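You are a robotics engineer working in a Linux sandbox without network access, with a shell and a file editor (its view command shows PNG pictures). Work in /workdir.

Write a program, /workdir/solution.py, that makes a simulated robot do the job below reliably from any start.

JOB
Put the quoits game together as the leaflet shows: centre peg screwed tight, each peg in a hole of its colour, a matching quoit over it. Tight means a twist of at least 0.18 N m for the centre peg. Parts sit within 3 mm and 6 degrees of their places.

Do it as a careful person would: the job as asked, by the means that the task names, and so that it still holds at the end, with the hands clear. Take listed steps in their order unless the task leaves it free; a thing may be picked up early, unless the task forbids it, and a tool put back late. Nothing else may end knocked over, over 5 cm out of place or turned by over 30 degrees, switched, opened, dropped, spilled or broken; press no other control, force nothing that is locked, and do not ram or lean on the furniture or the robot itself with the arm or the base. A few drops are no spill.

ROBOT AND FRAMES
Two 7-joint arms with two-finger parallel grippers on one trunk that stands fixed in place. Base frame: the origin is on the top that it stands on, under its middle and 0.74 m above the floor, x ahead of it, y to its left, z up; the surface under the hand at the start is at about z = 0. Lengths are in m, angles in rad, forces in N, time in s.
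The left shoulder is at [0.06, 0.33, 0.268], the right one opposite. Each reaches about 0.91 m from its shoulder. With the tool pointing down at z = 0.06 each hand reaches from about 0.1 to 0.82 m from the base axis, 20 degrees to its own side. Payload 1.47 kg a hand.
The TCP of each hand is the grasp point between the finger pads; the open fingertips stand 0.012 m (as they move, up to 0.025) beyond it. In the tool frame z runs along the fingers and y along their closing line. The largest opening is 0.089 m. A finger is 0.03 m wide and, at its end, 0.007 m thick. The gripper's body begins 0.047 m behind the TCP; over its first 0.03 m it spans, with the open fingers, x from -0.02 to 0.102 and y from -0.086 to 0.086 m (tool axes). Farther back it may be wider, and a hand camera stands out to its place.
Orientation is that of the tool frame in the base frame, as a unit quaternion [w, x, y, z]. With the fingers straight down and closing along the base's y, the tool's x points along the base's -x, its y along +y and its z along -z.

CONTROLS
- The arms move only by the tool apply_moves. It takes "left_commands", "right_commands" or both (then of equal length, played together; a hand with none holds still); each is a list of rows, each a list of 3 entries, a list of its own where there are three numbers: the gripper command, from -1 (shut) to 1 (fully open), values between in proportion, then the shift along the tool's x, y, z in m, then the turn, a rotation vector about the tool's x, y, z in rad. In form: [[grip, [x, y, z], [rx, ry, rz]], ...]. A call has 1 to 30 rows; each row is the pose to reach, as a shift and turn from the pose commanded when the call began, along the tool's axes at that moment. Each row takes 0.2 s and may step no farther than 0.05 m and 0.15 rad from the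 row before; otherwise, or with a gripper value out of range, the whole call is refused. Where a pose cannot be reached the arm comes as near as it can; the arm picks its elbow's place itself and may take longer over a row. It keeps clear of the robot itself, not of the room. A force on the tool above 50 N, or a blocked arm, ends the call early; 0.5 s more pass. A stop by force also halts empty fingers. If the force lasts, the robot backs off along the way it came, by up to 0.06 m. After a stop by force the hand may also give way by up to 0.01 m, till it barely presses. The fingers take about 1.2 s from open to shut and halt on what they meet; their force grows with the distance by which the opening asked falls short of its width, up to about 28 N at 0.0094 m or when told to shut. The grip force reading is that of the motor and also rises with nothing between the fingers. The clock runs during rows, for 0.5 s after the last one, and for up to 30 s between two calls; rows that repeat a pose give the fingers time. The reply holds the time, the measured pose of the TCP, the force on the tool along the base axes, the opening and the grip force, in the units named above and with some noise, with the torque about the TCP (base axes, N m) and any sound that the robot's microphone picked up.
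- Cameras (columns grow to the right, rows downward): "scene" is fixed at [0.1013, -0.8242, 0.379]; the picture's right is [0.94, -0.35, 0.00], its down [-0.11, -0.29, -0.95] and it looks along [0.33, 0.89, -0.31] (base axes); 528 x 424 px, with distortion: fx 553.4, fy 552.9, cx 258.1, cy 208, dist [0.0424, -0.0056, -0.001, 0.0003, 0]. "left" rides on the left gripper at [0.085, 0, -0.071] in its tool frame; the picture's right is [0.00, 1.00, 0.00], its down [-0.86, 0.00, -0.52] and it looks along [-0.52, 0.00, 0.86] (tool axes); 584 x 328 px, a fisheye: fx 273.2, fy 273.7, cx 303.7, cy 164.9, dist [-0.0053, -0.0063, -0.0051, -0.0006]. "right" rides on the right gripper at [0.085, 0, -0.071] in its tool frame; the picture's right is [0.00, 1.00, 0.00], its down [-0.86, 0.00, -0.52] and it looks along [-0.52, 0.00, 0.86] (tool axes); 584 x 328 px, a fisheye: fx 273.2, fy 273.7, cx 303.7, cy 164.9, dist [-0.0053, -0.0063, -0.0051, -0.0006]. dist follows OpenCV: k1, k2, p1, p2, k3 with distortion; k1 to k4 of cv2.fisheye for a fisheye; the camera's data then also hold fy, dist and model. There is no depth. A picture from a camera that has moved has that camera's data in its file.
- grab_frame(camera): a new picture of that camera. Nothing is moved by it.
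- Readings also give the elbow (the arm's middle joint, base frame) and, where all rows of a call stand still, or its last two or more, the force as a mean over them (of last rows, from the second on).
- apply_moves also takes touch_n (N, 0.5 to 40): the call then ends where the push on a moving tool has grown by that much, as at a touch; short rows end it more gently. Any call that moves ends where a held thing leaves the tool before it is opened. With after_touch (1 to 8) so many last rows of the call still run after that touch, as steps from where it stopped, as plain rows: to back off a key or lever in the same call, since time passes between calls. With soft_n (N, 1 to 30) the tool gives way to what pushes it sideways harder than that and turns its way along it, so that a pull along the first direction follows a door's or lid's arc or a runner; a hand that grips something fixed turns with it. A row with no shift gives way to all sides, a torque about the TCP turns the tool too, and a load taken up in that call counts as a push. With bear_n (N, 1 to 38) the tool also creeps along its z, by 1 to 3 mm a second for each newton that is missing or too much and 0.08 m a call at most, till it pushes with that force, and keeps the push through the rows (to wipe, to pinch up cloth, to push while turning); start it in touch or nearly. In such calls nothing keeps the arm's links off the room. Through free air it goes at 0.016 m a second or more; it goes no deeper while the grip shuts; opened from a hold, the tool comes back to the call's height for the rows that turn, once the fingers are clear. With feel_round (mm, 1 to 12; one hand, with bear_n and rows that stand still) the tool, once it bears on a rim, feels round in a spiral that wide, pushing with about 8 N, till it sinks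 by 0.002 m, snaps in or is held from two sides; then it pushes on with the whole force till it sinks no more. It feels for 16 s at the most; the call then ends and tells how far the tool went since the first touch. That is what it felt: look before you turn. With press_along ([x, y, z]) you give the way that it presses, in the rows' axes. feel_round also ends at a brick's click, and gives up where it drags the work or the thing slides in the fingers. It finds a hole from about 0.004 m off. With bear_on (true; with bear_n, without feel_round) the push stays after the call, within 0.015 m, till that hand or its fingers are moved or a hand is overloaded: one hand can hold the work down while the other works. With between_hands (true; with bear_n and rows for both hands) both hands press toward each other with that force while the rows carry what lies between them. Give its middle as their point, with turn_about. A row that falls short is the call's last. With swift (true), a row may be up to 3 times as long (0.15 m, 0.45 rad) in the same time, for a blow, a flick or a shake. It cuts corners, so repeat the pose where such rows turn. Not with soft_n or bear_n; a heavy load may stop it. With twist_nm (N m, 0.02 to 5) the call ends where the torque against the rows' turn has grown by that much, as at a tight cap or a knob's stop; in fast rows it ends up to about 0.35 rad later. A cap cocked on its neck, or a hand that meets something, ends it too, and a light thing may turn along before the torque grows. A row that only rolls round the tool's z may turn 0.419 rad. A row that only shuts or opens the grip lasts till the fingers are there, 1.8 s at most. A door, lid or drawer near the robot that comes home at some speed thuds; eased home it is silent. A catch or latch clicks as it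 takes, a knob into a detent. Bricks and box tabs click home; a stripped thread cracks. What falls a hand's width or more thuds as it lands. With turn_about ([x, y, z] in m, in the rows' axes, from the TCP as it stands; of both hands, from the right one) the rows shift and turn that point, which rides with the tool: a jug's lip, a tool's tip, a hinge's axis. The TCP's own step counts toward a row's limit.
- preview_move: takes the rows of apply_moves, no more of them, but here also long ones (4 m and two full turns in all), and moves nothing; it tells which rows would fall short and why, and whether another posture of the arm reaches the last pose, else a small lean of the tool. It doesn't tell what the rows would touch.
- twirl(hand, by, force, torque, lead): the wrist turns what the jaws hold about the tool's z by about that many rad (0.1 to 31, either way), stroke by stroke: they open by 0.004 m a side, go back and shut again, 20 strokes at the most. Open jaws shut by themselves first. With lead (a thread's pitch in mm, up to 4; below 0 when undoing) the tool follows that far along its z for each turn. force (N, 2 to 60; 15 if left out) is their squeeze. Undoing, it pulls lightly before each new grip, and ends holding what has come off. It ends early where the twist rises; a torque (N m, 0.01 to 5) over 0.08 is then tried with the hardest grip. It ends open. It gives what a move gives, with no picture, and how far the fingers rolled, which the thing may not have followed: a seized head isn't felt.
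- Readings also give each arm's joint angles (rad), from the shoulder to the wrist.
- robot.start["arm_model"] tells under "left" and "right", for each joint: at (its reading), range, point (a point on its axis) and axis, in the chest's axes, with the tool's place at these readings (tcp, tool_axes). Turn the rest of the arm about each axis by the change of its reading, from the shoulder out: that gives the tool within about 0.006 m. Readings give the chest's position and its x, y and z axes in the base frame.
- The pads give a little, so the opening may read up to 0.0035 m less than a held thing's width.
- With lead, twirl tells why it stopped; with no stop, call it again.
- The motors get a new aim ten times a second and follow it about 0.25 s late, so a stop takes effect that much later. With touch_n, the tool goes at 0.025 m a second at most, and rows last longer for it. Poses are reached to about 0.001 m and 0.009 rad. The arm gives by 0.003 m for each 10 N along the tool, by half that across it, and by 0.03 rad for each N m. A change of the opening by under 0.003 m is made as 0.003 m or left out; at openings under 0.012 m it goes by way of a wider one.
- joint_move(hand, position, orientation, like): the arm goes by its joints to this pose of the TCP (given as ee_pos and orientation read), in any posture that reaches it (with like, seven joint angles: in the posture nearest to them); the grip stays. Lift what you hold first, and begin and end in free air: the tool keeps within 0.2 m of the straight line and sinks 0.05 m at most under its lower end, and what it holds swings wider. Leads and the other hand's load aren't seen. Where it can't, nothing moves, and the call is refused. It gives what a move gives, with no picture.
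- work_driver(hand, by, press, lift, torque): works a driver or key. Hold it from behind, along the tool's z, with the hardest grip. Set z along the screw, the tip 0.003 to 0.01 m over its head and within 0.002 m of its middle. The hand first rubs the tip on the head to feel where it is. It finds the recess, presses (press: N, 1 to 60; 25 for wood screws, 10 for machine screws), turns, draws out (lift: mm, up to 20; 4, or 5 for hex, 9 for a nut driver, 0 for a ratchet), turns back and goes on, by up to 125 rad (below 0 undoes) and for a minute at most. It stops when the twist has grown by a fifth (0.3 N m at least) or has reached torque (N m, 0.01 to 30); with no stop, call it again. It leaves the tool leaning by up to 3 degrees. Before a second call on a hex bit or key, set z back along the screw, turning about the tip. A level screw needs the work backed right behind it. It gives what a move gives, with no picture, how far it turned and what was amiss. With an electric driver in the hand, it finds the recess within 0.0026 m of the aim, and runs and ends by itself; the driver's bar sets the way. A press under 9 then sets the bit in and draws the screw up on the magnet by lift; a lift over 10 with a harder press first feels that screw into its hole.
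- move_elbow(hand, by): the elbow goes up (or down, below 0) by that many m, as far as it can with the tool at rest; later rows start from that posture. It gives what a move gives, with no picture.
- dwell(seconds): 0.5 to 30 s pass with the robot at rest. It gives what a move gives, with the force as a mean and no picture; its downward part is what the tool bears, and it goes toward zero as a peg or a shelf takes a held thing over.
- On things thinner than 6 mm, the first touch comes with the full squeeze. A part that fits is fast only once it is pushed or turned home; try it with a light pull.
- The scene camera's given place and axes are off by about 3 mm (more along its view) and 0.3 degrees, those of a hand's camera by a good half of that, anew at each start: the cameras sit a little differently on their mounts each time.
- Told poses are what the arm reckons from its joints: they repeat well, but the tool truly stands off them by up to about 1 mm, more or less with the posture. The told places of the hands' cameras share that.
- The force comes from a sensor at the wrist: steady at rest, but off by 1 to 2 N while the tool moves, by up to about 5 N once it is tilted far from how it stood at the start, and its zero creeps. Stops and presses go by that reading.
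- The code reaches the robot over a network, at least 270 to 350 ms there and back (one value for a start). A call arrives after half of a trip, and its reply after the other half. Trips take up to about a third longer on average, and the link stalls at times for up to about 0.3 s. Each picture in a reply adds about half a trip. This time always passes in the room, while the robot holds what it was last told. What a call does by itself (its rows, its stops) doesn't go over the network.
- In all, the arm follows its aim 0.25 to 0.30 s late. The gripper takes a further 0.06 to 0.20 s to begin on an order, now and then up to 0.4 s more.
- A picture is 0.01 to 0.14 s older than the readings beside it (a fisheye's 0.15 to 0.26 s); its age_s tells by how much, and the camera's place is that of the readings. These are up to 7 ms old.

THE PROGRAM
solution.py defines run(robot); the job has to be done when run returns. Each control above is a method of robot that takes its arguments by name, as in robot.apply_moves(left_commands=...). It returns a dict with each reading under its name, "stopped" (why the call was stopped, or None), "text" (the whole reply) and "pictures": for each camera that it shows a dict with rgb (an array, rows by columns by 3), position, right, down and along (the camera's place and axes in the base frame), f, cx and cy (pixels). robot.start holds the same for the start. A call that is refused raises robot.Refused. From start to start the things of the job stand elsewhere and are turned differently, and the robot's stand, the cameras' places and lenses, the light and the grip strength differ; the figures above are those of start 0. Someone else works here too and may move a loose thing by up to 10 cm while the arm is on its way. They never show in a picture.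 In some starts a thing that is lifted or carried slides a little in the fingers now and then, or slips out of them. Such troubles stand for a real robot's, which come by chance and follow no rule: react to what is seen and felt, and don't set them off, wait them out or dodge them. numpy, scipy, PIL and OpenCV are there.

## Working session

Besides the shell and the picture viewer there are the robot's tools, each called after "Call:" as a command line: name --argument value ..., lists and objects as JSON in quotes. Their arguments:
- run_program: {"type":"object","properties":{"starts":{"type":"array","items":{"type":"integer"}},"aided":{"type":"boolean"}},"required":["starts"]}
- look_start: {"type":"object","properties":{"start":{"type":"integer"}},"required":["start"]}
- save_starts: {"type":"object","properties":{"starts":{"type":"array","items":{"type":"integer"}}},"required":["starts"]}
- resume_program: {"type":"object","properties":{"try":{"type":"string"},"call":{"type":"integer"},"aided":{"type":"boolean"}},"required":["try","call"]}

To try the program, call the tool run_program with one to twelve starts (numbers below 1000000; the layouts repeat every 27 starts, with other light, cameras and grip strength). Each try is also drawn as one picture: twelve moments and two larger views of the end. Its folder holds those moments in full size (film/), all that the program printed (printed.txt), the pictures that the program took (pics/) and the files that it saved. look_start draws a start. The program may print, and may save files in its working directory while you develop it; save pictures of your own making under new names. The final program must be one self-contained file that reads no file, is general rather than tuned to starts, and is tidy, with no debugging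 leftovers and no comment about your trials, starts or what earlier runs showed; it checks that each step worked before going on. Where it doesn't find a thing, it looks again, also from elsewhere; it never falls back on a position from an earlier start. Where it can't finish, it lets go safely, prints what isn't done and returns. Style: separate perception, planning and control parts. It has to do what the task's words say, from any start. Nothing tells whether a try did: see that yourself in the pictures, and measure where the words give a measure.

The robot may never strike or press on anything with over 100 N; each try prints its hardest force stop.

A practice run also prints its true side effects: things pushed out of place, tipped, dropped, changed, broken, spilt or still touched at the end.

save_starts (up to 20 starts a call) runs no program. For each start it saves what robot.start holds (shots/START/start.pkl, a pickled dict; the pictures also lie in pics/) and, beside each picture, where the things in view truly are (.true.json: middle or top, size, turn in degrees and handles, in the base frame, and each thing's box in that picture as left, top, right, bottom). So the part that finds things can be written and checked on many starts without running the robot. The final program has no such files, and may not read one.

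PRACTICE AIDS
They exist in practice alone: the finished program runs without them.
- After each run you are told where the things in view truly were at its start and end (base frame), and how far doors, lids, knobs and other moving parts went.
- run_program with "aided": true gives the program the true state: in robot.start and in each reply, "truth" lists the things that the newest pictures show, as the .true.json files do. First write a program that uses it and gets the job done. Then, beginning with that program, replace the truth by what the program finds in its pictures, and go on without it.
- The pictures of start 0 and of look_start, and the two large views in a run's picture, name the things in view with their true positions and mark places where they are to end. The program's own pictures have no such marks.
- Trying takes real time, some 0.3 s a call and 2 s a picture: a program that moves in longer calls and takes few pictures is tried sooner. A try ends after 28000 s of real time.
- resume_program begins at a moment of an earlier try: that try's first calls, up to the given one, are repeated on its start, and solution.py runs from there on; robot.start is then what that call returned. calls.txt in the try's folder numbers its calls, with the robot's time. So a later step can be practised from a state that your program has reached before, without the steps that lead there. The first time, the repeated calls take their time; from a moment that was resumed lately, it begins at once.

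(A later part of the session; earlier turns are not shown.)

Call:
run_program --starts '[29,33,34,36,39,44,45,46,47,48,49,50]' --aided true

```text
start 29: the program ran to its end; ended at 815 s after 424 calls; force stops 0; side effects: none; picture: runs/018_start29/film.png
truly, at the start (base frame, m): lower bar middle [0.302, 0.098, 0.016], turned -53.0 degrees; upper bar middle [0.413, 0.556, 0.01], turned 27.0 degrees; blue peg middle [0.612, 0.514, 0.055], turned -144.0 degrees; blue quoit middle [0.383, 0.208, 0.007], turned 22.0 degrees; red peg middle [0.572, 0.484, 0.055], turned -144.0 degrees; red quoit middle [0.107, 0.102, 0.007], turned 167.0 degrees; red peg middle [0.532, 0.455, 0.055], turned -144.0 degrees; red quoit middle [0.323, 0.348, 0.007], turned -116.0 degrees; blue peg middle [0.492, 0.425, 0.055], turned -144.0 degrees; blue quoit middle [0.132, -0.147, 0.007], turned -120.0 degrees; centre peg middle [0.529, 0.285, 0.014], turned -165.0 degrees; leaflet middle [0.617, -0.01, 0.133], turned -138.0 degrees; peg holder middle [0.552, 0.469, 0.011], turned -144.0 degrees
truly, at the end (base frame, m): lower bar middle [0.284, 0.027, 0.016], turned -68.0 degrees; upper bar middle [0.284, 0.027, 0.01], turned -157.0 degrees; blue peg middle [0.384, 0.069, 0.053], turned 165.0 degrees; blue quoit middle [0.383, 0.069, 0.027], turned 158.0 degrees; red peg middle [0.243, 0.126, 0.053], turned 162.0 degrees; red quoit middle [0.244, 0.125, 0.027], turned 143.0 degrees; red peg middle [0.326, -0.073, 0.053], turned 149.0 degrees; red quoit middle [0.327, -0.074, 0.027], turned -31.0 degrees; blue peg middle [0.185, -0.015, 0.053], turned 135.0 degrees; blue quoit middle [0.184, -0.016, 0.027], turned 131.0 degrees; centre peg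 middle [0.284, 0.027, 0.079], turned 131.0 degrees; leaflet middle [0.617, -0.01, 0.133], turned -138.0 degrees
[811] JUDGE 1.4 1.4 1.4 1.0 twist 0.29
[814] The quoits game is put together.

start 33: the program ran to its end; ended at 498 s after 195 calls; force stops 0; side effects: quoit post is still touched; picture: runs/018_start33/film.png
truly, at the start (base frame, m): lower bar middle [0.232, 0.308, 0.016], turned 95.0 degrees; upper bar middle [0.175, 0.599, 0.01], turned -61.0 degrees; blue peg middle [0.383, 0.671, 0.055], turned -91.0 degrees; blue quoit middle [0.156, 0.025, 0.007], turned -77.0 degrees; red peg middle [0.382, 0.621, 0.055], turned -91.0 degrees; red quoit middle [0.313, -0.156, 0.007], turned 118.0 degrees; red peg middle [0.381, 0.571, 0.055], turned -91.0 degrees; red quoit middle [0.352, 0.238, 0.007], turned 118.0 degrees; blue peg middle [0.38, 0.521, 0.055], turned -91.0 degrees; blue quoit middle [0.298, 0.091, 0.007], turned -164.0 degrees; centre peg middle [0.397, 0.413, 0.014], turned -87.0 degrees; peg holder middle [0.381, 0.596, 0.011], turned -91.0 degrees; leaflet middle [0.628, 0.34, 0.133], turned -83.0 degrees
truly, at the end (base frame, m): lower bar middle [0.425, -0.026, 0.016], turned 90.0 degrees; upper bar middle [0.425, -0.026, 0.01], turned -180.0 degrees; blue peg middle [0.383, 0.671, 0.055], turned -91.0 degrees; blue quoit middle [0.156, 0.025, 0.007], turned -77.0 degrees; red peg middle [0.382, 0.621, 0.055], turned -91.0 degrees; red peg middle [0.381, 0.571, 0.055], turned -91.0 degrees; red quoit middle [0.352, 0.238, 0.007], turned 118.0 degrees; blue peg middle [0.38, 0.521, 0.055], turned -91.0 degrees; centre peg middle [0.375, 0.399, 0.262], turned -7.0 degrees; leaflet middle [0.628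, 0.34, 0.133], turned -83.0 degrees; peg holder middle [0.381, 0.596, 0.011], turned -91.0 degrees
[42] Trouble: the lower bar cannot be brought to its place
[84] Trouble: the lower bar cannot be brought to its place
[122] Trouble: the lower bar cannot be brought to its place
[161] Trouble: the lower bar cannot be brought to its place
[200] Trouble: the lower bar cannot be brought to its place
[238] Trouble: the lower bar cannot be brought to its place
[277] Trouble: the lower bar cannot be brought to its place
[318] Trouble: the lower bar cannot be brought to its place
[471] Trouble: the centre peg does not come to rest on the table
[494] Trouble: the centre peg does not come to rest on the table
[497] CAPPED

start 34: the program ran to its end; ended at 825 s after 426 calls; force stops 0; side effects: none; picture: runs/018_start34/film.png
truly, at the start (base frame, m): lower bar middle [0.196, 0.175, 0.016], turned -160.0 degrees; upper bar middle [0.322, 0.335, 0.01], turned 6.0 degrees; blue peg middle [0.186, 0.599, 0.055], turned -80.0 degrees; blue quoit middle [0.409, 0.15, 0.007], turned -103.0 degrees; red peg middle [0.194, 0.55, 0.055], turned -80.0 degrees; red quoit middle [0.182, 0.0, 0.007], turned 78.0 degrees; red peg middle [0.203, 0.501, 0.055], turned -80.0 degrees; red quoit middle [0.458, -0.041, 0.007], turned 25.0 degrees; blue peg middle [0.211, 0.451, 0.055], turned -80.0 degrees; blue quoit middle [0.192, -0.161, 0.007], turned -19.0 degrees; centre peg middle [0.317, 0.551, 0.014], turned 2.0 degrees; leaflet middle [0.599, 0.251, 0.133], turned -88.0 degrees; peg holder middle [0.198, 0.525, 0.011], turned -80.0 degrees
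truly, at the end (base frame, m): lower bar middle [0.424, 0.682, 0.016], turned -161.0 degrees; upper bar middle [0.424, 0.681, 0.01], turned 109.0 degrees; blue peg middle [0.388, 0.784, 0.053], turned -90.0 degrees; blue quoit middle [0.46, 0.579, 0.027], turned -84.0 degrees; red peg middle [0.321, 0.647, 0.053], turned -92.0 degrees; red quoit middle [0.32, 0.648, 0.027], turned -160.0 degrees; red peg middle [0.526, 0.717, 0.053], turned -48.0 degrees; red quoit middle [0.528, 0.715, 0.027], turned 59.0 degrees; blue peg middle [0.459, 0.579, 0.053], turned -88.0 degrees; blue quoit middle [0.39, 0.785, 0.027], turned 123.0 degrees; centre peg middle [0.424, 0.682, 0.079], turned 54.0 degrees; peg holder middle [0.198, 0.525, 0.011], turned -80.0 degrees
[697] Trouble: the blue quoit does not sit right
[746] Trouble: the blue quoit does not sit right
[795] Trouble: the blue quoit does not sit right
[805] Trouble: the blue quoit is not where it was seen
[820] Trouble: the blue quoit is not where it was seen
[823] Trouble: no hand can bring the blue quoit to its place
[823] Trouble: no hand can bring the blue quoit to its place
[823] Trouble: no hand can bring the blue quoit to its place
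[823] Trouble: no hand can bring the blue quoit to its place
[823] Trouble: no hand can bring the blue quoit to its place
[823] CAPPED

start 36: the program ran to its end; ended at 810 s after 396 calls; force stops 0; side effects: none; picture: runs/018_start36/film.png
truly, at the start (base frame, m): lower bar middle [0.43, 0.142, 0.016], turned -126.0 degrees; upper bar middle [0.291, 0.436, 0.01], turned 77.0 degrees; blue peg middle [0.6, 0.439, 0.055], turned -131.0 degrees; blue quoit middle [0.249, 0.179, 0.007], turned -30.0 degrees; red peg middle [0.567, 0.402, 0.055], turned -131.0 degrees; red quoit middle [0.1, 0.125, 0.007], turned -118.0 degrees; red peg middle [0.534, 0.364, 0.055], turned -131.0 degrees; red quoit middle [0.411, 0.27, 0.007], turned 48.0 degrees; blue peg middle [0.501, 0.326, 0.055], turned -131.0 degrees; blue quoit middle [0.166, -0.171, 0.007], turned -123.0 degrees; centre peg middle [0.733, 0.448, 0.014], turned 110.0 degrees; leaflet middle [0.649, 0.053, 0.133], turned -140.0 degrees; peg holder middle [0.55, 0.383, 0.011], turned -131.0 degrees
truly, at the end (base frame, m): lower bar middle [0.3, -0.103, 0.016], turned -98.0 degrees; upper bar middle [0.3, -0.103, 0.01], turned -8.0 degrees; blue peg middle [0.407, -0.118, 0.053], turned 101.0 degrees; blue quoit middle [0.406, -0.118, 0.027], turned 69.0 degrees; red peg middle [0.316, 0.004, 0.053], turned 161.0 degrees; red quoit middle [0.284, -0.21, 0.027], turned 66.0 degrees; red peg middle [0.285, -0.21, 0.053], turned 161.0 degrees; red quoit middle [0.316, 0.003, 0.027], turned 7.0 degrees; blue peg middle [0.193, -0.088, 0.053], turned 147.0 degrees; blue quoit middle [0.193, -0.088, 0.027], turned -94.0 degrees; centre peg middle [0.3, -0.103, 0.079],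 turned 21.0 degrees
[728] Trouble: the blue quoit does not sit right
[801] JUDGE 1.0 1.0 1.0 0.0 twist 0.3
[809] The quoits game is put together.

start 39: the program ran to its end; ended at 815 s after 394 calls; force stops 0; side effects: none; picture: runs/018_start39/film.png
truly, at the start (base frame, m): lower bar middle [0.278, 0.279, 0.016], turned 131.0 degrees; upper bar middle [0.348, 0.442, 0.01], turned -43.0 degrees; blue peg middle [0.675, 0.466, 0.055], turned -145.0 degrees; blue quoit middle [0.498, 0.163, 0.007], turned 24.0 degrees; red peg middle [0.635, 0.437, 0.055], turned -145.0 degrees; red quoit middle [0.083, 0.085, 0.007], turned -20.0 degrees; red peg middle [0.594, 0.408, 0.055], turned -145.0 degrees; red quoit middle [0.234, 0.028, 0.007], turned 173.0 degrees; blue peg middle [0.553, 0.379, 0.055], turned -145.0 degrees; blue quoit middle [0.105, -0.136, 0.007], turned -126.0 degrees; centre peg middle [0.567, 0.522, 0.014], turned -145.0 degrees; leaflet middle [0.586, -0.022, 0.133], turned -129.0 degrees; peg holder middle [0.614, 0.422, 0.011], turned -145.0 degrees
truly, at the end (base frame, m): lower bar middle [0.274, -0.003, 0.016], turned 109.0 degrees; upper bar middle [0.273, -0.003, 0.01], turned 19.0 degrees; blue peg middle [0.171, -0.039, 0.053], turned 130.0 degrees; blue quoit middle [0.374, 0.033, 0.027], turned -3.0 degrees; red peg middle [0.238, 0.098, 0.053], turned 159.0 degrees; red quoit middle [0.238, 0.099, 0.027], turned -45.0 degrees; red peg middle [0.309, -0.105, 0.053], turned 151.0 degrees; red quoit middle [0.309, -0.106, 0.027], turned 168.0 degrees; blue peg middle [0.375, 0.032, 0.053], turned 175.0 degrees; blue quoit middle [0.172, -0.04, 0.027], turned -143.0 degrees; centre peg middle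 [0.274, -0.003, 0.079], turned -14.0 degrees; leaflet middle [0.586, -0.022, 0.133], turned -129.0 degrees
[729] Trouble: the blue quoit does not sit right
[811] JUDGE 1.0 1.0 1.4 1.4 twist 0.27
[815] The quoits game is put together.

start 44: the program ran to its end; ended at 678 s after 325 calls; force stops 0; side effects: none; picture: runs/018_start44/film.png
truly, at the start (base frame, m): lower bar middle [0.394, 0.237, 0.016], turned 42.0 degrees; upper bar middle [0.34, 0.435, 0.01], turned 80.0 degrees; blue peg middle [0.669, 0.502, 0.055], turned -130.0 degrees; blue quoit middle [0.204, 0.216, 0.007], turned -153.0 degrees; red peg middle [0.637, 0.464, 0.055], turned -130.0 degrees; red quoit middle [0.253, 0.068, 0.007], turned 97.0 degrees; red peg middle [0.605, 0.426, 0.055], turned -130.0 degrees; red quoit middle [0.471, 0.097, 0.007], turned 73.0 degrees; blue peg middle [0.572, 0.388, 0.055], turned -130.0 degrees; blue quoit middle [0.152, -0.02, 0.007], turned 39.0 degrees; centre peg middle [0.621, 0.265, 0.014], turned 43.0 degrees; leaflet middle [0.627, -0.008, 0.133], turned -131.0 degrees; peg holder middle [0.621, 0.445, 0.011], turned -130.0 degrees
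truly, at the end (base frame, m): lower bar middle [0.501, 0.627, 0.016], turned -105.0 degrees; upper bar middle [0.501, 0.627, 0.01], turned -15.0 degrees; blue peg middle [0.669, 0.502, 0.055], turned -130.0 degrees; blue quoit middle [0.376, 0.175, 0.007], turned -21.0 degrees; red peg middle [0.637, 0.464, 0.055], turned -130.0 degrees; red quoit middle [0.201, 0.151, 0.007], turned -1.0 degrees; red peg middle [0.605, 0.426, 0.055], turned -130.0 degrees; red quoit middle [0.425, 0.351, 0.007], turned 102.0 degrees; blue peg middle [0.572, 0.388, 0.055], turned -130.0 degrees; blue quoit middle [0.152, -0.02, 0.007], turned 39.0 degrees; centre peg middle [0.577, 0.251, 0.059], turned -105.0 degrees; leaflet middle [0.627, -0.008, 0.133], turned -131.0 degrees
[677] Trouble: no hand can bring the centre peg to its place
[677] Trouble: no hand can bring the centre peg to its place
[677] Trouble: no hand can bring the centre peg to its place
[677] Trouble: no hand can bring the centre peg to its place
[677] Trouble: no hand can bring the centre peg to its place
[677] Trouble: no hand can bring the centre peg to its place
[677] Trouble: no hand can bring the centre peg to its place
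[677] Trouble: no hand can bring the centre peg to its place
[677] Trouble: no hand can bring the centre peg to its place
[677] Trouble: no hand can bring the centre peg to its place
[677] CAPPED

start 45: the program ran to its end; ended at 704 s after 352 calls; force stops 0; side effects: none; picture: runs/018_start45/film.png
truly, at the start (base frame, m): lower bar middle [0.397, 0.231, 0.016], turned 42.0 degrees; upper bar middle [0.38, 0.479, 0.01], turned 61.0 degrees; blue peg middle [0.69, 0.413, 0.055], turned -156.0 degrees; blue quoit middle [0.258, 0.251, 0.007], turned 152.0 degrees; red peg middle [0.645, 0.393, 0.055], turned -156.0 degrees; red quoit middle [0.173, 0.136, 0.007], turned 33.0 degrees; red peg middle [0.599, 0.373, 0.055], turned -156.0 degrees; red quoit middle [0.408, 0.074, 0.007], turned 123.0 degrees; blue peg middle [0.553, 0.353, 0.055], turned -156.0 degrees; blue quoit middle [0.194, -0.071, 0.007], turned 33.0 degrees; centre peg middle [0.622, 0.584, 0.014], turned -144.0 degrees; leaflet middle [0.581, -0.051, 0.133], turned -135.0 degrees; peg holder middle [0.622, 0.383, 0.011], turned -156.0 degrees
truly, at the end (base frame, m): lower bar middle [0.485, 0.224, 0.016], turned 15.0 degrees; upper bar middle [0.484, 0.224, 0.01], turned 105.0 degrees; blue peg middle [0.512, 0.12, 0.053], turned 173.0 degrees; blue quoit middle [0.457, 0.327, 0.027], turned 138.0 degrees; red peg middle [0.381, 0.197, 0.053], turned 173.0 degrees; red quoit middle [0.381, 0.198, 0.027], turned 141.0 degrees; red peg middle [0.589, 0.251, 0.053], turned -172.0 degrees; red quoit middle [0.588, 0.252, 0.027], turned 131.0 degrees; blue peg middle [0.457, 0.329, 0.053], turned -157.0 degrees; blue quoit middle [0.512, 0.12, 0.027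], turned 90.0 degrees; centre peg middle [0.485, 0.224, 0.079], turned 34.0 degrees
[700] JUDGE 1.4 1.0 0.0 2.0 twist 0.26
[703] The quoits game is put together.

start 46: the program ran to its end; ended at 716 s after 355 calls; force stops 0; side effects: none; picture: runs/018_start46/film.png
truly, at the start (base frame, m): lower bar middle [0.367, -0.294, 0.016], turned 2.0 degrees; upper bar middle [0.092, -0.165, 0.01], turned 13.0 degrees; blue peg middle [0.251, 0.074, 0.055], turned -119.0 degrees; blue quoit middle [0.115, -0.455, 0.007], turned 7.0 degrees; red peg middle [0.227, 0.031, 0.055], turned -119.0 degrees; red quoit middle [0.059, -0.583, 0.007], turned -165.0 degrees; red peg middle [0.203, -0.013, 0.055], turned -119.0 degrees; red quoit middle [0.381, -0.474, 0.007], turned 29.0 degrees; blue peg middle [0.178, -0.057, 0.055], turned -119.0 degrees; blue quoit middle [0.474, -0.707, 0.007], turned -116.0 degrees; centre peg middle [0.408, -0.178, 0.014], turned 76.0 degrees; peg holder middle [0.215, 0.009, 0.011], turned -119.0 degrees; leaflet middle [0.629, -0.27, 0.133], turned -90.0 degrees
truly, at the end (base frame, m): lower bar middle [0.404, 0.023, 0.016], turned 27.0 degrees; upper bar middle [0.404, 0.024, 0.01], turned 118.0 degrees; blue peg middle [0.454, -0.072, 0.053], turned -106.0 degrees; blue quoit middle [0.352, 0.12, 0.027], turned 173.0 degrees; red peg middle [0.499, 0.073, 0.053], turned -78.0 degrees; red quoit middle [0.498, 0.073, 0.027], turned -4.0 degrees; red peg middle [0.308, -0.027, 0.053], turned -107.0 degrees; red quoit middle [0.309, -0.027, 0.027], turned 69.0 degrees; blue peg middle [0.353, 0.119, 0.053], turned -62.0 degrees; blue quoit middle [0.454, -0.072, 0.027], turned -72.0 degrees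; centre peg middle [0.404, 0.023, 0.079], turned 34.0 degrees
[708] JUDGE 1.0 1.0 0.0 1.4 twist 0.27
[716] The quoits game is put together.

start 47: the program ran to its end; ended at 949 s after 403 calls; force stops 0; side effects: quoit bar is still touched; picture: runs/018_start47/film.png
truly, at the start (base frame, m): lower bar middle [0.434, 0.219, 0.016], turned -123.0 degrees; upper bar middle [0.561, 0.565, 0.01], turned -86.0 degrees; blue peg middle [0.727, 0.439, 0.055], turned -129.0 degrees; blue quoit middle [0.249, -0.051, 0.007], turned -40.0 degrees; red peg middle [0.696, 0.4, 0.055], turned -129.0 degrees; red quoit middle [0.11, 0.102, 0.007], turned 72.0 degrees; red peg middle [0.664, 0.361, 0.055], turned -129.0 degrees; red quoit middle [0.294, 0.256, 0.007], turned 142.0 degrees; blue peg middle [0.633, 0.322, 0.055], turned -129.0 degrees; blue quoit middle [0.144, -0.168, 0.007], turned -113.0 degrees; centre peg middle [0.302, 0.436, 0.014], turned 180.0 degrees; leaflet middle [0.555, -0.024, 0.133], turned -139.0 degrees; peg holder middle [0.68, 0.38, 0.011], turned -129.0 degrees
truly, at the end (base frame, m): lower bar middle [0.498, 0.328, 0.028], turned 15.0 degrees; upper bar middle [0.496, 0.328, 0.115], turned -74.0 degrees; blue peg middle [0.727, 0.439, 0.055], turned -129.0 degrees; blue quoit middle [0.249, -0.051, 0.007], turned -40.0 degrees; red peg middle [0.696, 0.4, 0.055], turned -129.0 degrees; red quoit middle [0.11, 0.102, 0.007], turned 72.0 degrees; red peg middle [0.664, 0.361, 0.055], turned -129.0 degrees; red quoit middle [0.277, 0.149, 0.007], turned 97.0 degrees; blue peg middle [0.633, 0.322, 0.055], turned -129.0 degrees; blue quoit middle [0.144, -0.168, 0.007], turned -113.0 degrees; centre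 peg middle [0.4, 0.1, 0.059], turned -93.0 degrees; peg holder middle [0.68, 0.38, 0.011], turned -129.0 degrees; leaflet middle [0.555, -0.024, 0.133], turned -139.0 degrees
[151] Trouble: the upper bar does not go into its place
[203] Trouble: the upper bar cannot be brought to its place
[257] Trouble: the upper bar cannot be brought to its place
[352] Trouble: the upper bar does not go into its place
[717] Trouble: the lower bar is not seen under the upper bar
[793] Trouble: the lower bar is not seen under the upper bar
[812] Trouble: the left arm was stopped (left hand): the held thing left the tool; the commanded pose is now the measured one
[812] Trouble: the upper bar slipped out of the fingers
[840] Trouble: the lower bar is not seen under the upper bar
[897] Trouble: the upper bar cannot be brought to its place
[948] Trouble: the upper bar cannot be brought to its place
[948] CAPPED

start 48: the program ran to its end; ended at 760 s after 364 calls; force stops 0; side effects: none; picture: runs/018_start48/film.png
truly, at the start (base frame, m): lower bar middle [0.3, 0.02, 0.016], turned -92.0 degrees; upper bar middle [0.189, 0.266, 0.01], turned 96.0 degrees; blue peg middle [0.372, 0.402, 0.055], turned -100.0 degrees; blue quoit middle [0.413, -0.134, 0.007], turned 6.0 degrees; red peg middle [0.363, 0.353, 0.055], turned -100.0 degrees; red quoit middle [0.345, -0.402, 0.007], turned -68.0 degrees; red peg middle [0.354, 0.304, 0.055], turned -100.0 degrees; red quoit middle [0.431, 0.051, 0.007], turned -90.0 degrees; blue peg middle [0.345, 0.255, 0.055], turned -100.0 degrees; blue quoit middle [0.193, -0.192, 0.007], turned -138.0 degrees; centre peg middle [0.456, 0.216, 0.014], turned -116.0 degrees; leaflet middle [0.624, 0.081, 0.133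], turned -90.0 degrees; peg holder middle [0.358, 0.328, 0.011], turned -100.0 degrees
truly, at the end (base frame, m): lower bar middle [0.3, 0.018, 0.016], turned -85.0 degrees; upper bar middle [0.3, 0.018, 0.01], turned -175.0 degrees; blue peg middle [0.192, 0.008, 0.053], turned 175.0 degrees; blue quoit middle [0.408, 0.028, 0.027], turned -2.0 degrees; red peg middle [0.31, -0.09, 0.053], turned -171.0 degrees; red quoit middle [0.31, -0.088, 0.027], turned -10.0 degrees; red peg middle [0.291, 0.125, 0.053], turned -140.0 degrees; red quoit middle [0.291, 0.127, 0.027], turned -84.0 degrees; blue peg middle [0.408, 0.028, 0.053], turned -125.0 degrees; blue quoit middle [0.192, 0.008, 0.027], turned 112.0 degrees; centre peg middle [0.3, 0.018, 0.079], turned -69.0 degrees
[97] Trouble: the upper bar cannot be brought to its place
[124] MOVED upper bar [31.0, 44.9, 0.0] [-0.5,-0.9,0.0]y-0.0
[753] JUDGE 2.0 2.0 0.0 0.0 twist 0.27
[760] The quoits game is put together.

start 49: the program ran to its end; ended at 801 s after 403 calls; force stops 0; side effects: none; picture: runs/018_start49/film.png
truly, at the start (base frame, m): lower bar middle [0.337, 0.323, 0.016], turned -18.0 degrees; upper bar middle [0.145, 0.53, 0.01], turned -35.0 degrees; blue peg middle [0.394, 0.586, 0.055], turned -114.0 degrees; blue quoit middle [0.187, 0.187, 0.007], turned -69.0 degrees; red peg middle [0.374, 0.54, 0.055], turned -114.0 degrees; red quoit middle [0.225, -0.109, 0.007], turned 141.0 degrees; red peg middle [0.354, 0.494, 0.055], turned -114.0 degrees; red quoit middle [0.401, 0.081, 0.007], turned -1.0 degrees; blue peg middle [0.334, 0.449, 0.055], turned -114.0 degrees; blue quoit middle [0.282, -0.244, 0.007], turned -110.0 degrees; centre peg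 middle [0.339, 0.191, 0.014], turned -158.0 degrees; leaflet middle [0.625, 0.167, 0.133], turned -86.0 degrees; peg holder middle [0.364, 0.517, 0.011], turned -114.0 degrees
truly, at the end (base frame, m): lower bar middle [0.208, 0.711, 0.016], turned 20.0 degrees; upper bar middle [0.208, 0.711, 0.01], turned -70.0 degrees; blue peg middle [0.244, 0.609, 0.053], turned -95.0 degrees; blue quoit middle [0.245, 0.609, 0.027], turned -79.0 degrees; red peg middle [0.309, 0.748, 0.053], turned -93.0 degrees; red quoit middle [0.309, 0.749, 0.027], turned -100.0 degrees; red peg middle [0.107, 0.674, 0.053], turned -64.0 degrees; red quoit middle [0.106, 0.675, 0.027], turned 87.0 degrees; blue peg middle [0.171, 0.812, 0.053], turned -64.0 degrees; blue quoit middle [0.17, 0.812, 0.027], turned 19.0 degrees; centre peg middle [0.208, 0.711, 0.079], turned -177.0 degrees
[798] JUDGE 1.0 1.4 1.0 1.0 twist 0.28
[801] The quoits game is put together.

start 50: the program ran to its end; ended at 728 s after 368 calls; force stops 0; side effects: none; picture: runs/018_start50/film.png
truly, at the start (base frame, m): lower bar middle [0.091, 0.195, 0.016], turned 166.0 degrees; upper bar middle [0.181, 0.527, 0.01], turned 96.0 degrees; blue peg middle [0.336, 0.592, 0.055], turned -100.0 degrees; blue quoit middle [0.351, 0.018, 0.007], turned 62.0 degrees; red peg middle [0.327, 0.543, 0.055], turned -100.0 degrees; red quoit middle [0.143, -0.131, 0.007], turned 55.0 degrees; red peg middle [0.318, 0.494, 0.055], turned -100.0 degrees; red quoit middle [0.154, 0.02, 0.007], turned 153.0 degrees; blue peg middle [0.309, 0.445, 0.055], turned -100.0 degrees; blue quoit middle [0.273, -0.187, 0.007], turned -11.0 degrees; centre peg middle [0.487, 0.265, 0.014],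 turned 67.0 degrees; peg holder middle [0.322, 0.518, 0.011], turned -100.0 degrees; leaflet middle [0.648, 0.127, 0.133], turned -90.0 degrees
truly, at the end (base frame, m): lower bar middle [0.536, 0.503, 0.016], turned -42.0 degrees; upper bar middle [0.536, 0.503, 0.01], turned 49.0 degrees; blue peg middle [0.466, 0.421, 0.053], turned -126.0 degrees; blue quoit middle [0.467, 0.421, 0.027], turned 158.0 degrees; red peg middle [0.455, 0.575, 0.053], turned -113.0 degrees; red quoit middle [0.455, 0.575, 0.027], turned 164.0 degrees; red peg middle [0.616, 0.431, 0.053], turned -127.0 degrees; red quoit middle [0.615, 0.43, 0.027], turned 37.0 degrees; blue peg middle [0.607, 0.585, 0.053], turned -90.0 degrees; blue quoit middle [0.607, 0.585, 0.027], turned 98.0 degrees; centre peg middle [0.536, 0.503, 0.079], turned 75.0 degrees
[166] MOVED centre peg [27.5, 29.2, 0.0] [-1.1,0.6,-0.5]
[723] JUDGE 1.4 0.0 0.0 1.0 twist 0.29
[728] The quoits game is put together.
```

```bash
cd /workdir
sed -n '1,32p' runs/018_start33/diag.txt | cut -c1-190; echo ...; sed -n '/SHIFT centre peg/,$p' runs/018_start33/diag.txt | cut -c1-190
```

```text
[   8 p8 c9]   stock 9 missing []
[   8 p8 c9] survey: missing [] mounts {'left': ([0.4, -0.9, 0.7], [2.3, -0.1, -0.1]), 'right': ([-0.7, 0.4, -0.7], [-1.5, -0.2, 0.1])} 
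      lb[0.231 0.307] ub[0.175 0.602] cp[0.398 0.415]L rp[0.383 0.625] rp[0.382 0.572] bp[0.383 0.674] bp[0.381 0.521] rq[0.352 0.238] rq[ 0.312 -0.157] bq[0.297 0.091] bq[0.154 0.025] h[0.3
[   8 p8 c9] site [ 0.425 -0.025] 90.0
[   8 p8 c9] TAKE lower bar right cost 0.5 at [0.231 0.307 0.01 ] tilt 0 q [ 1.3  0.6 -0.   1.5  0.   1.  -0.4]
[  28 p9 c13]   track rq[3.5,-3.2,0.0] bq[1.2,-5.8,0.0] lb[0.8,-1.7,0.0]y-0.5
[  40 p9 c17]   took True 0.0448 22.1
[  40 p9 c17]  BRING [[0.425, -0.025]]
[  43 p10 c19]   in hand 0.92 d [1.1, 0.3, -5.4] rot [0.2, -0.3, 0.2] origin moved [0.9, 0.3, -5.1] [0.0,-0.9,5.4]y-0.2
[  43 p10 c19]   track rq[-3.7,-3.6,0.0]
[  43 p10 c19] Trouble: the lower bar cannot be brought to its place
[  46 p10 c20] PUT BACK
[  61 p10 c23]    touch True [-0.1, -0.1, 0.4] F [0.2, 0.3, -1.4]
[  61 p10 c23]   let go at [574.9, -200.1, -0.0] F [0.2, 0.3, -1.4]
[  65 p11 c26]   track lb[-1.1,-1.1,0.0]y-0.5
[  65 p11 c26] TAKE lower bar right cost 0.5 at [ 0.576 -0.2    0.01 ] tilt 0 q [ 0.2  0.2 -0.   2.1  0.   0.9 -0.6]
[  68 p12 c29]   track lb[-1.4,-1.4,0.0]y-0.5
[  80 p12 c33]   took True 0.0448 21.5
[  80 p12 c33]  BRING [[0.425, -0.025]]
[  84 p13 c35]   in hand 0.87 d [3.1, 0.3, -5.9] rot [0.0, -0.5, 0.0] origin moved [2.9, 0.3, -5.5] [-1.2,-0.8,5.6]y0.1
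[  84 p13 c35]   track bq[-3.4,2.5,0.0]
[  84 p13 c35] Trouble: the lower bar cannot be brought to its place
[  84 p13 c35] PUT BACK
[ 101 p13 c38]    touch True [-1.0, -0.6, 0.3] F [0.1, 0.2, -1.5]
[ 101 p13 c38]   let go at [574.0, -200.6, 0.0] F [0.1, 0.2, -1.5]
[ 105 p14 c41]   track lb[-0.6,-1.7,0.0]y-0.2
[ 105 p14 c41] TAKE lower bar right cost 0.8 at [ 0.575 -0.201  0.01 ] tilt 0 q [ 0.3  0.4 -0.   1.8  0.   1.  -0.5]
[ 109 p15 c44]   track lb[-2.7,-3.2,0.0]y-0.2
[ 121 p15 c48]   took True 0.0448 21.3
[ 121 p15 c48]  BRING [[0.425, -0.025]]
[ 123 p16 c50]   in hand 0.94 d [4.1, 0.7, -4.5] rot [0.1, 1.4, 0.4] origin moved [4.8, 0.3, -3.4] [-0.5,0.8,3.4]y-0.6t0/1.3
[ 123 p16 c50]   track bq[-2.3,-0.1,0.0] bq[-6.5,-0.7,0.0]
...
[ 426 p39 c171] SHIFT centre peg
[ 426 p39 c171] TAKE centre peg left cost 1.0 at [0.398 0.415 0.014] tilt 45 q [ 0.6 -0.1 -0.3  2.6 -0.9  1.2  2.4]
[ 433 p40 c175]   track h[1.5,0.4,-0.0]y-0.1 cp[0.3,-0.2,0.3]t92/91.3
[ 444 p40 c179]   took True 0.0276 22.2
[ 444 p40 c179]  BRING [[0.425, 0.375]]
[ 450 p41 c182]   in hand 0.00 d [-0.5, -0.3, 0.5] rot [0.0, -0.0, 0.0] origin moved [-0.5, -0.3, 0.5] [0.5,2.3,-81.6]t1/0.1
[ 450 p41 c182]   track 
[ 453 p41 c183]   q [ 0.3  0.2 -0.   2.1 -0.5  1.6 -0.6]
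[ 465 p41 c185]    touch False [-0.4, 0.1, -29.9] F [-0.3, 0.0, -0.5]
[ 471 p42 c187]   track 
[ 471 p42 c187] Trouble: the centre peg does not come to rest on the table
[ 474 p42 c188] PUT BACK
[ 488 p42 c192]    touch False [0.8, 0.5, -30.5] F [-0.2, 0.3, -0.6]
[ 495 p43 c194]   track 
[ 495 p43 c194] Trouble: the centre peg does not come to rest on the table
[ 498 p43 c195] CAPPED
[ 498 p43 c195] END
```

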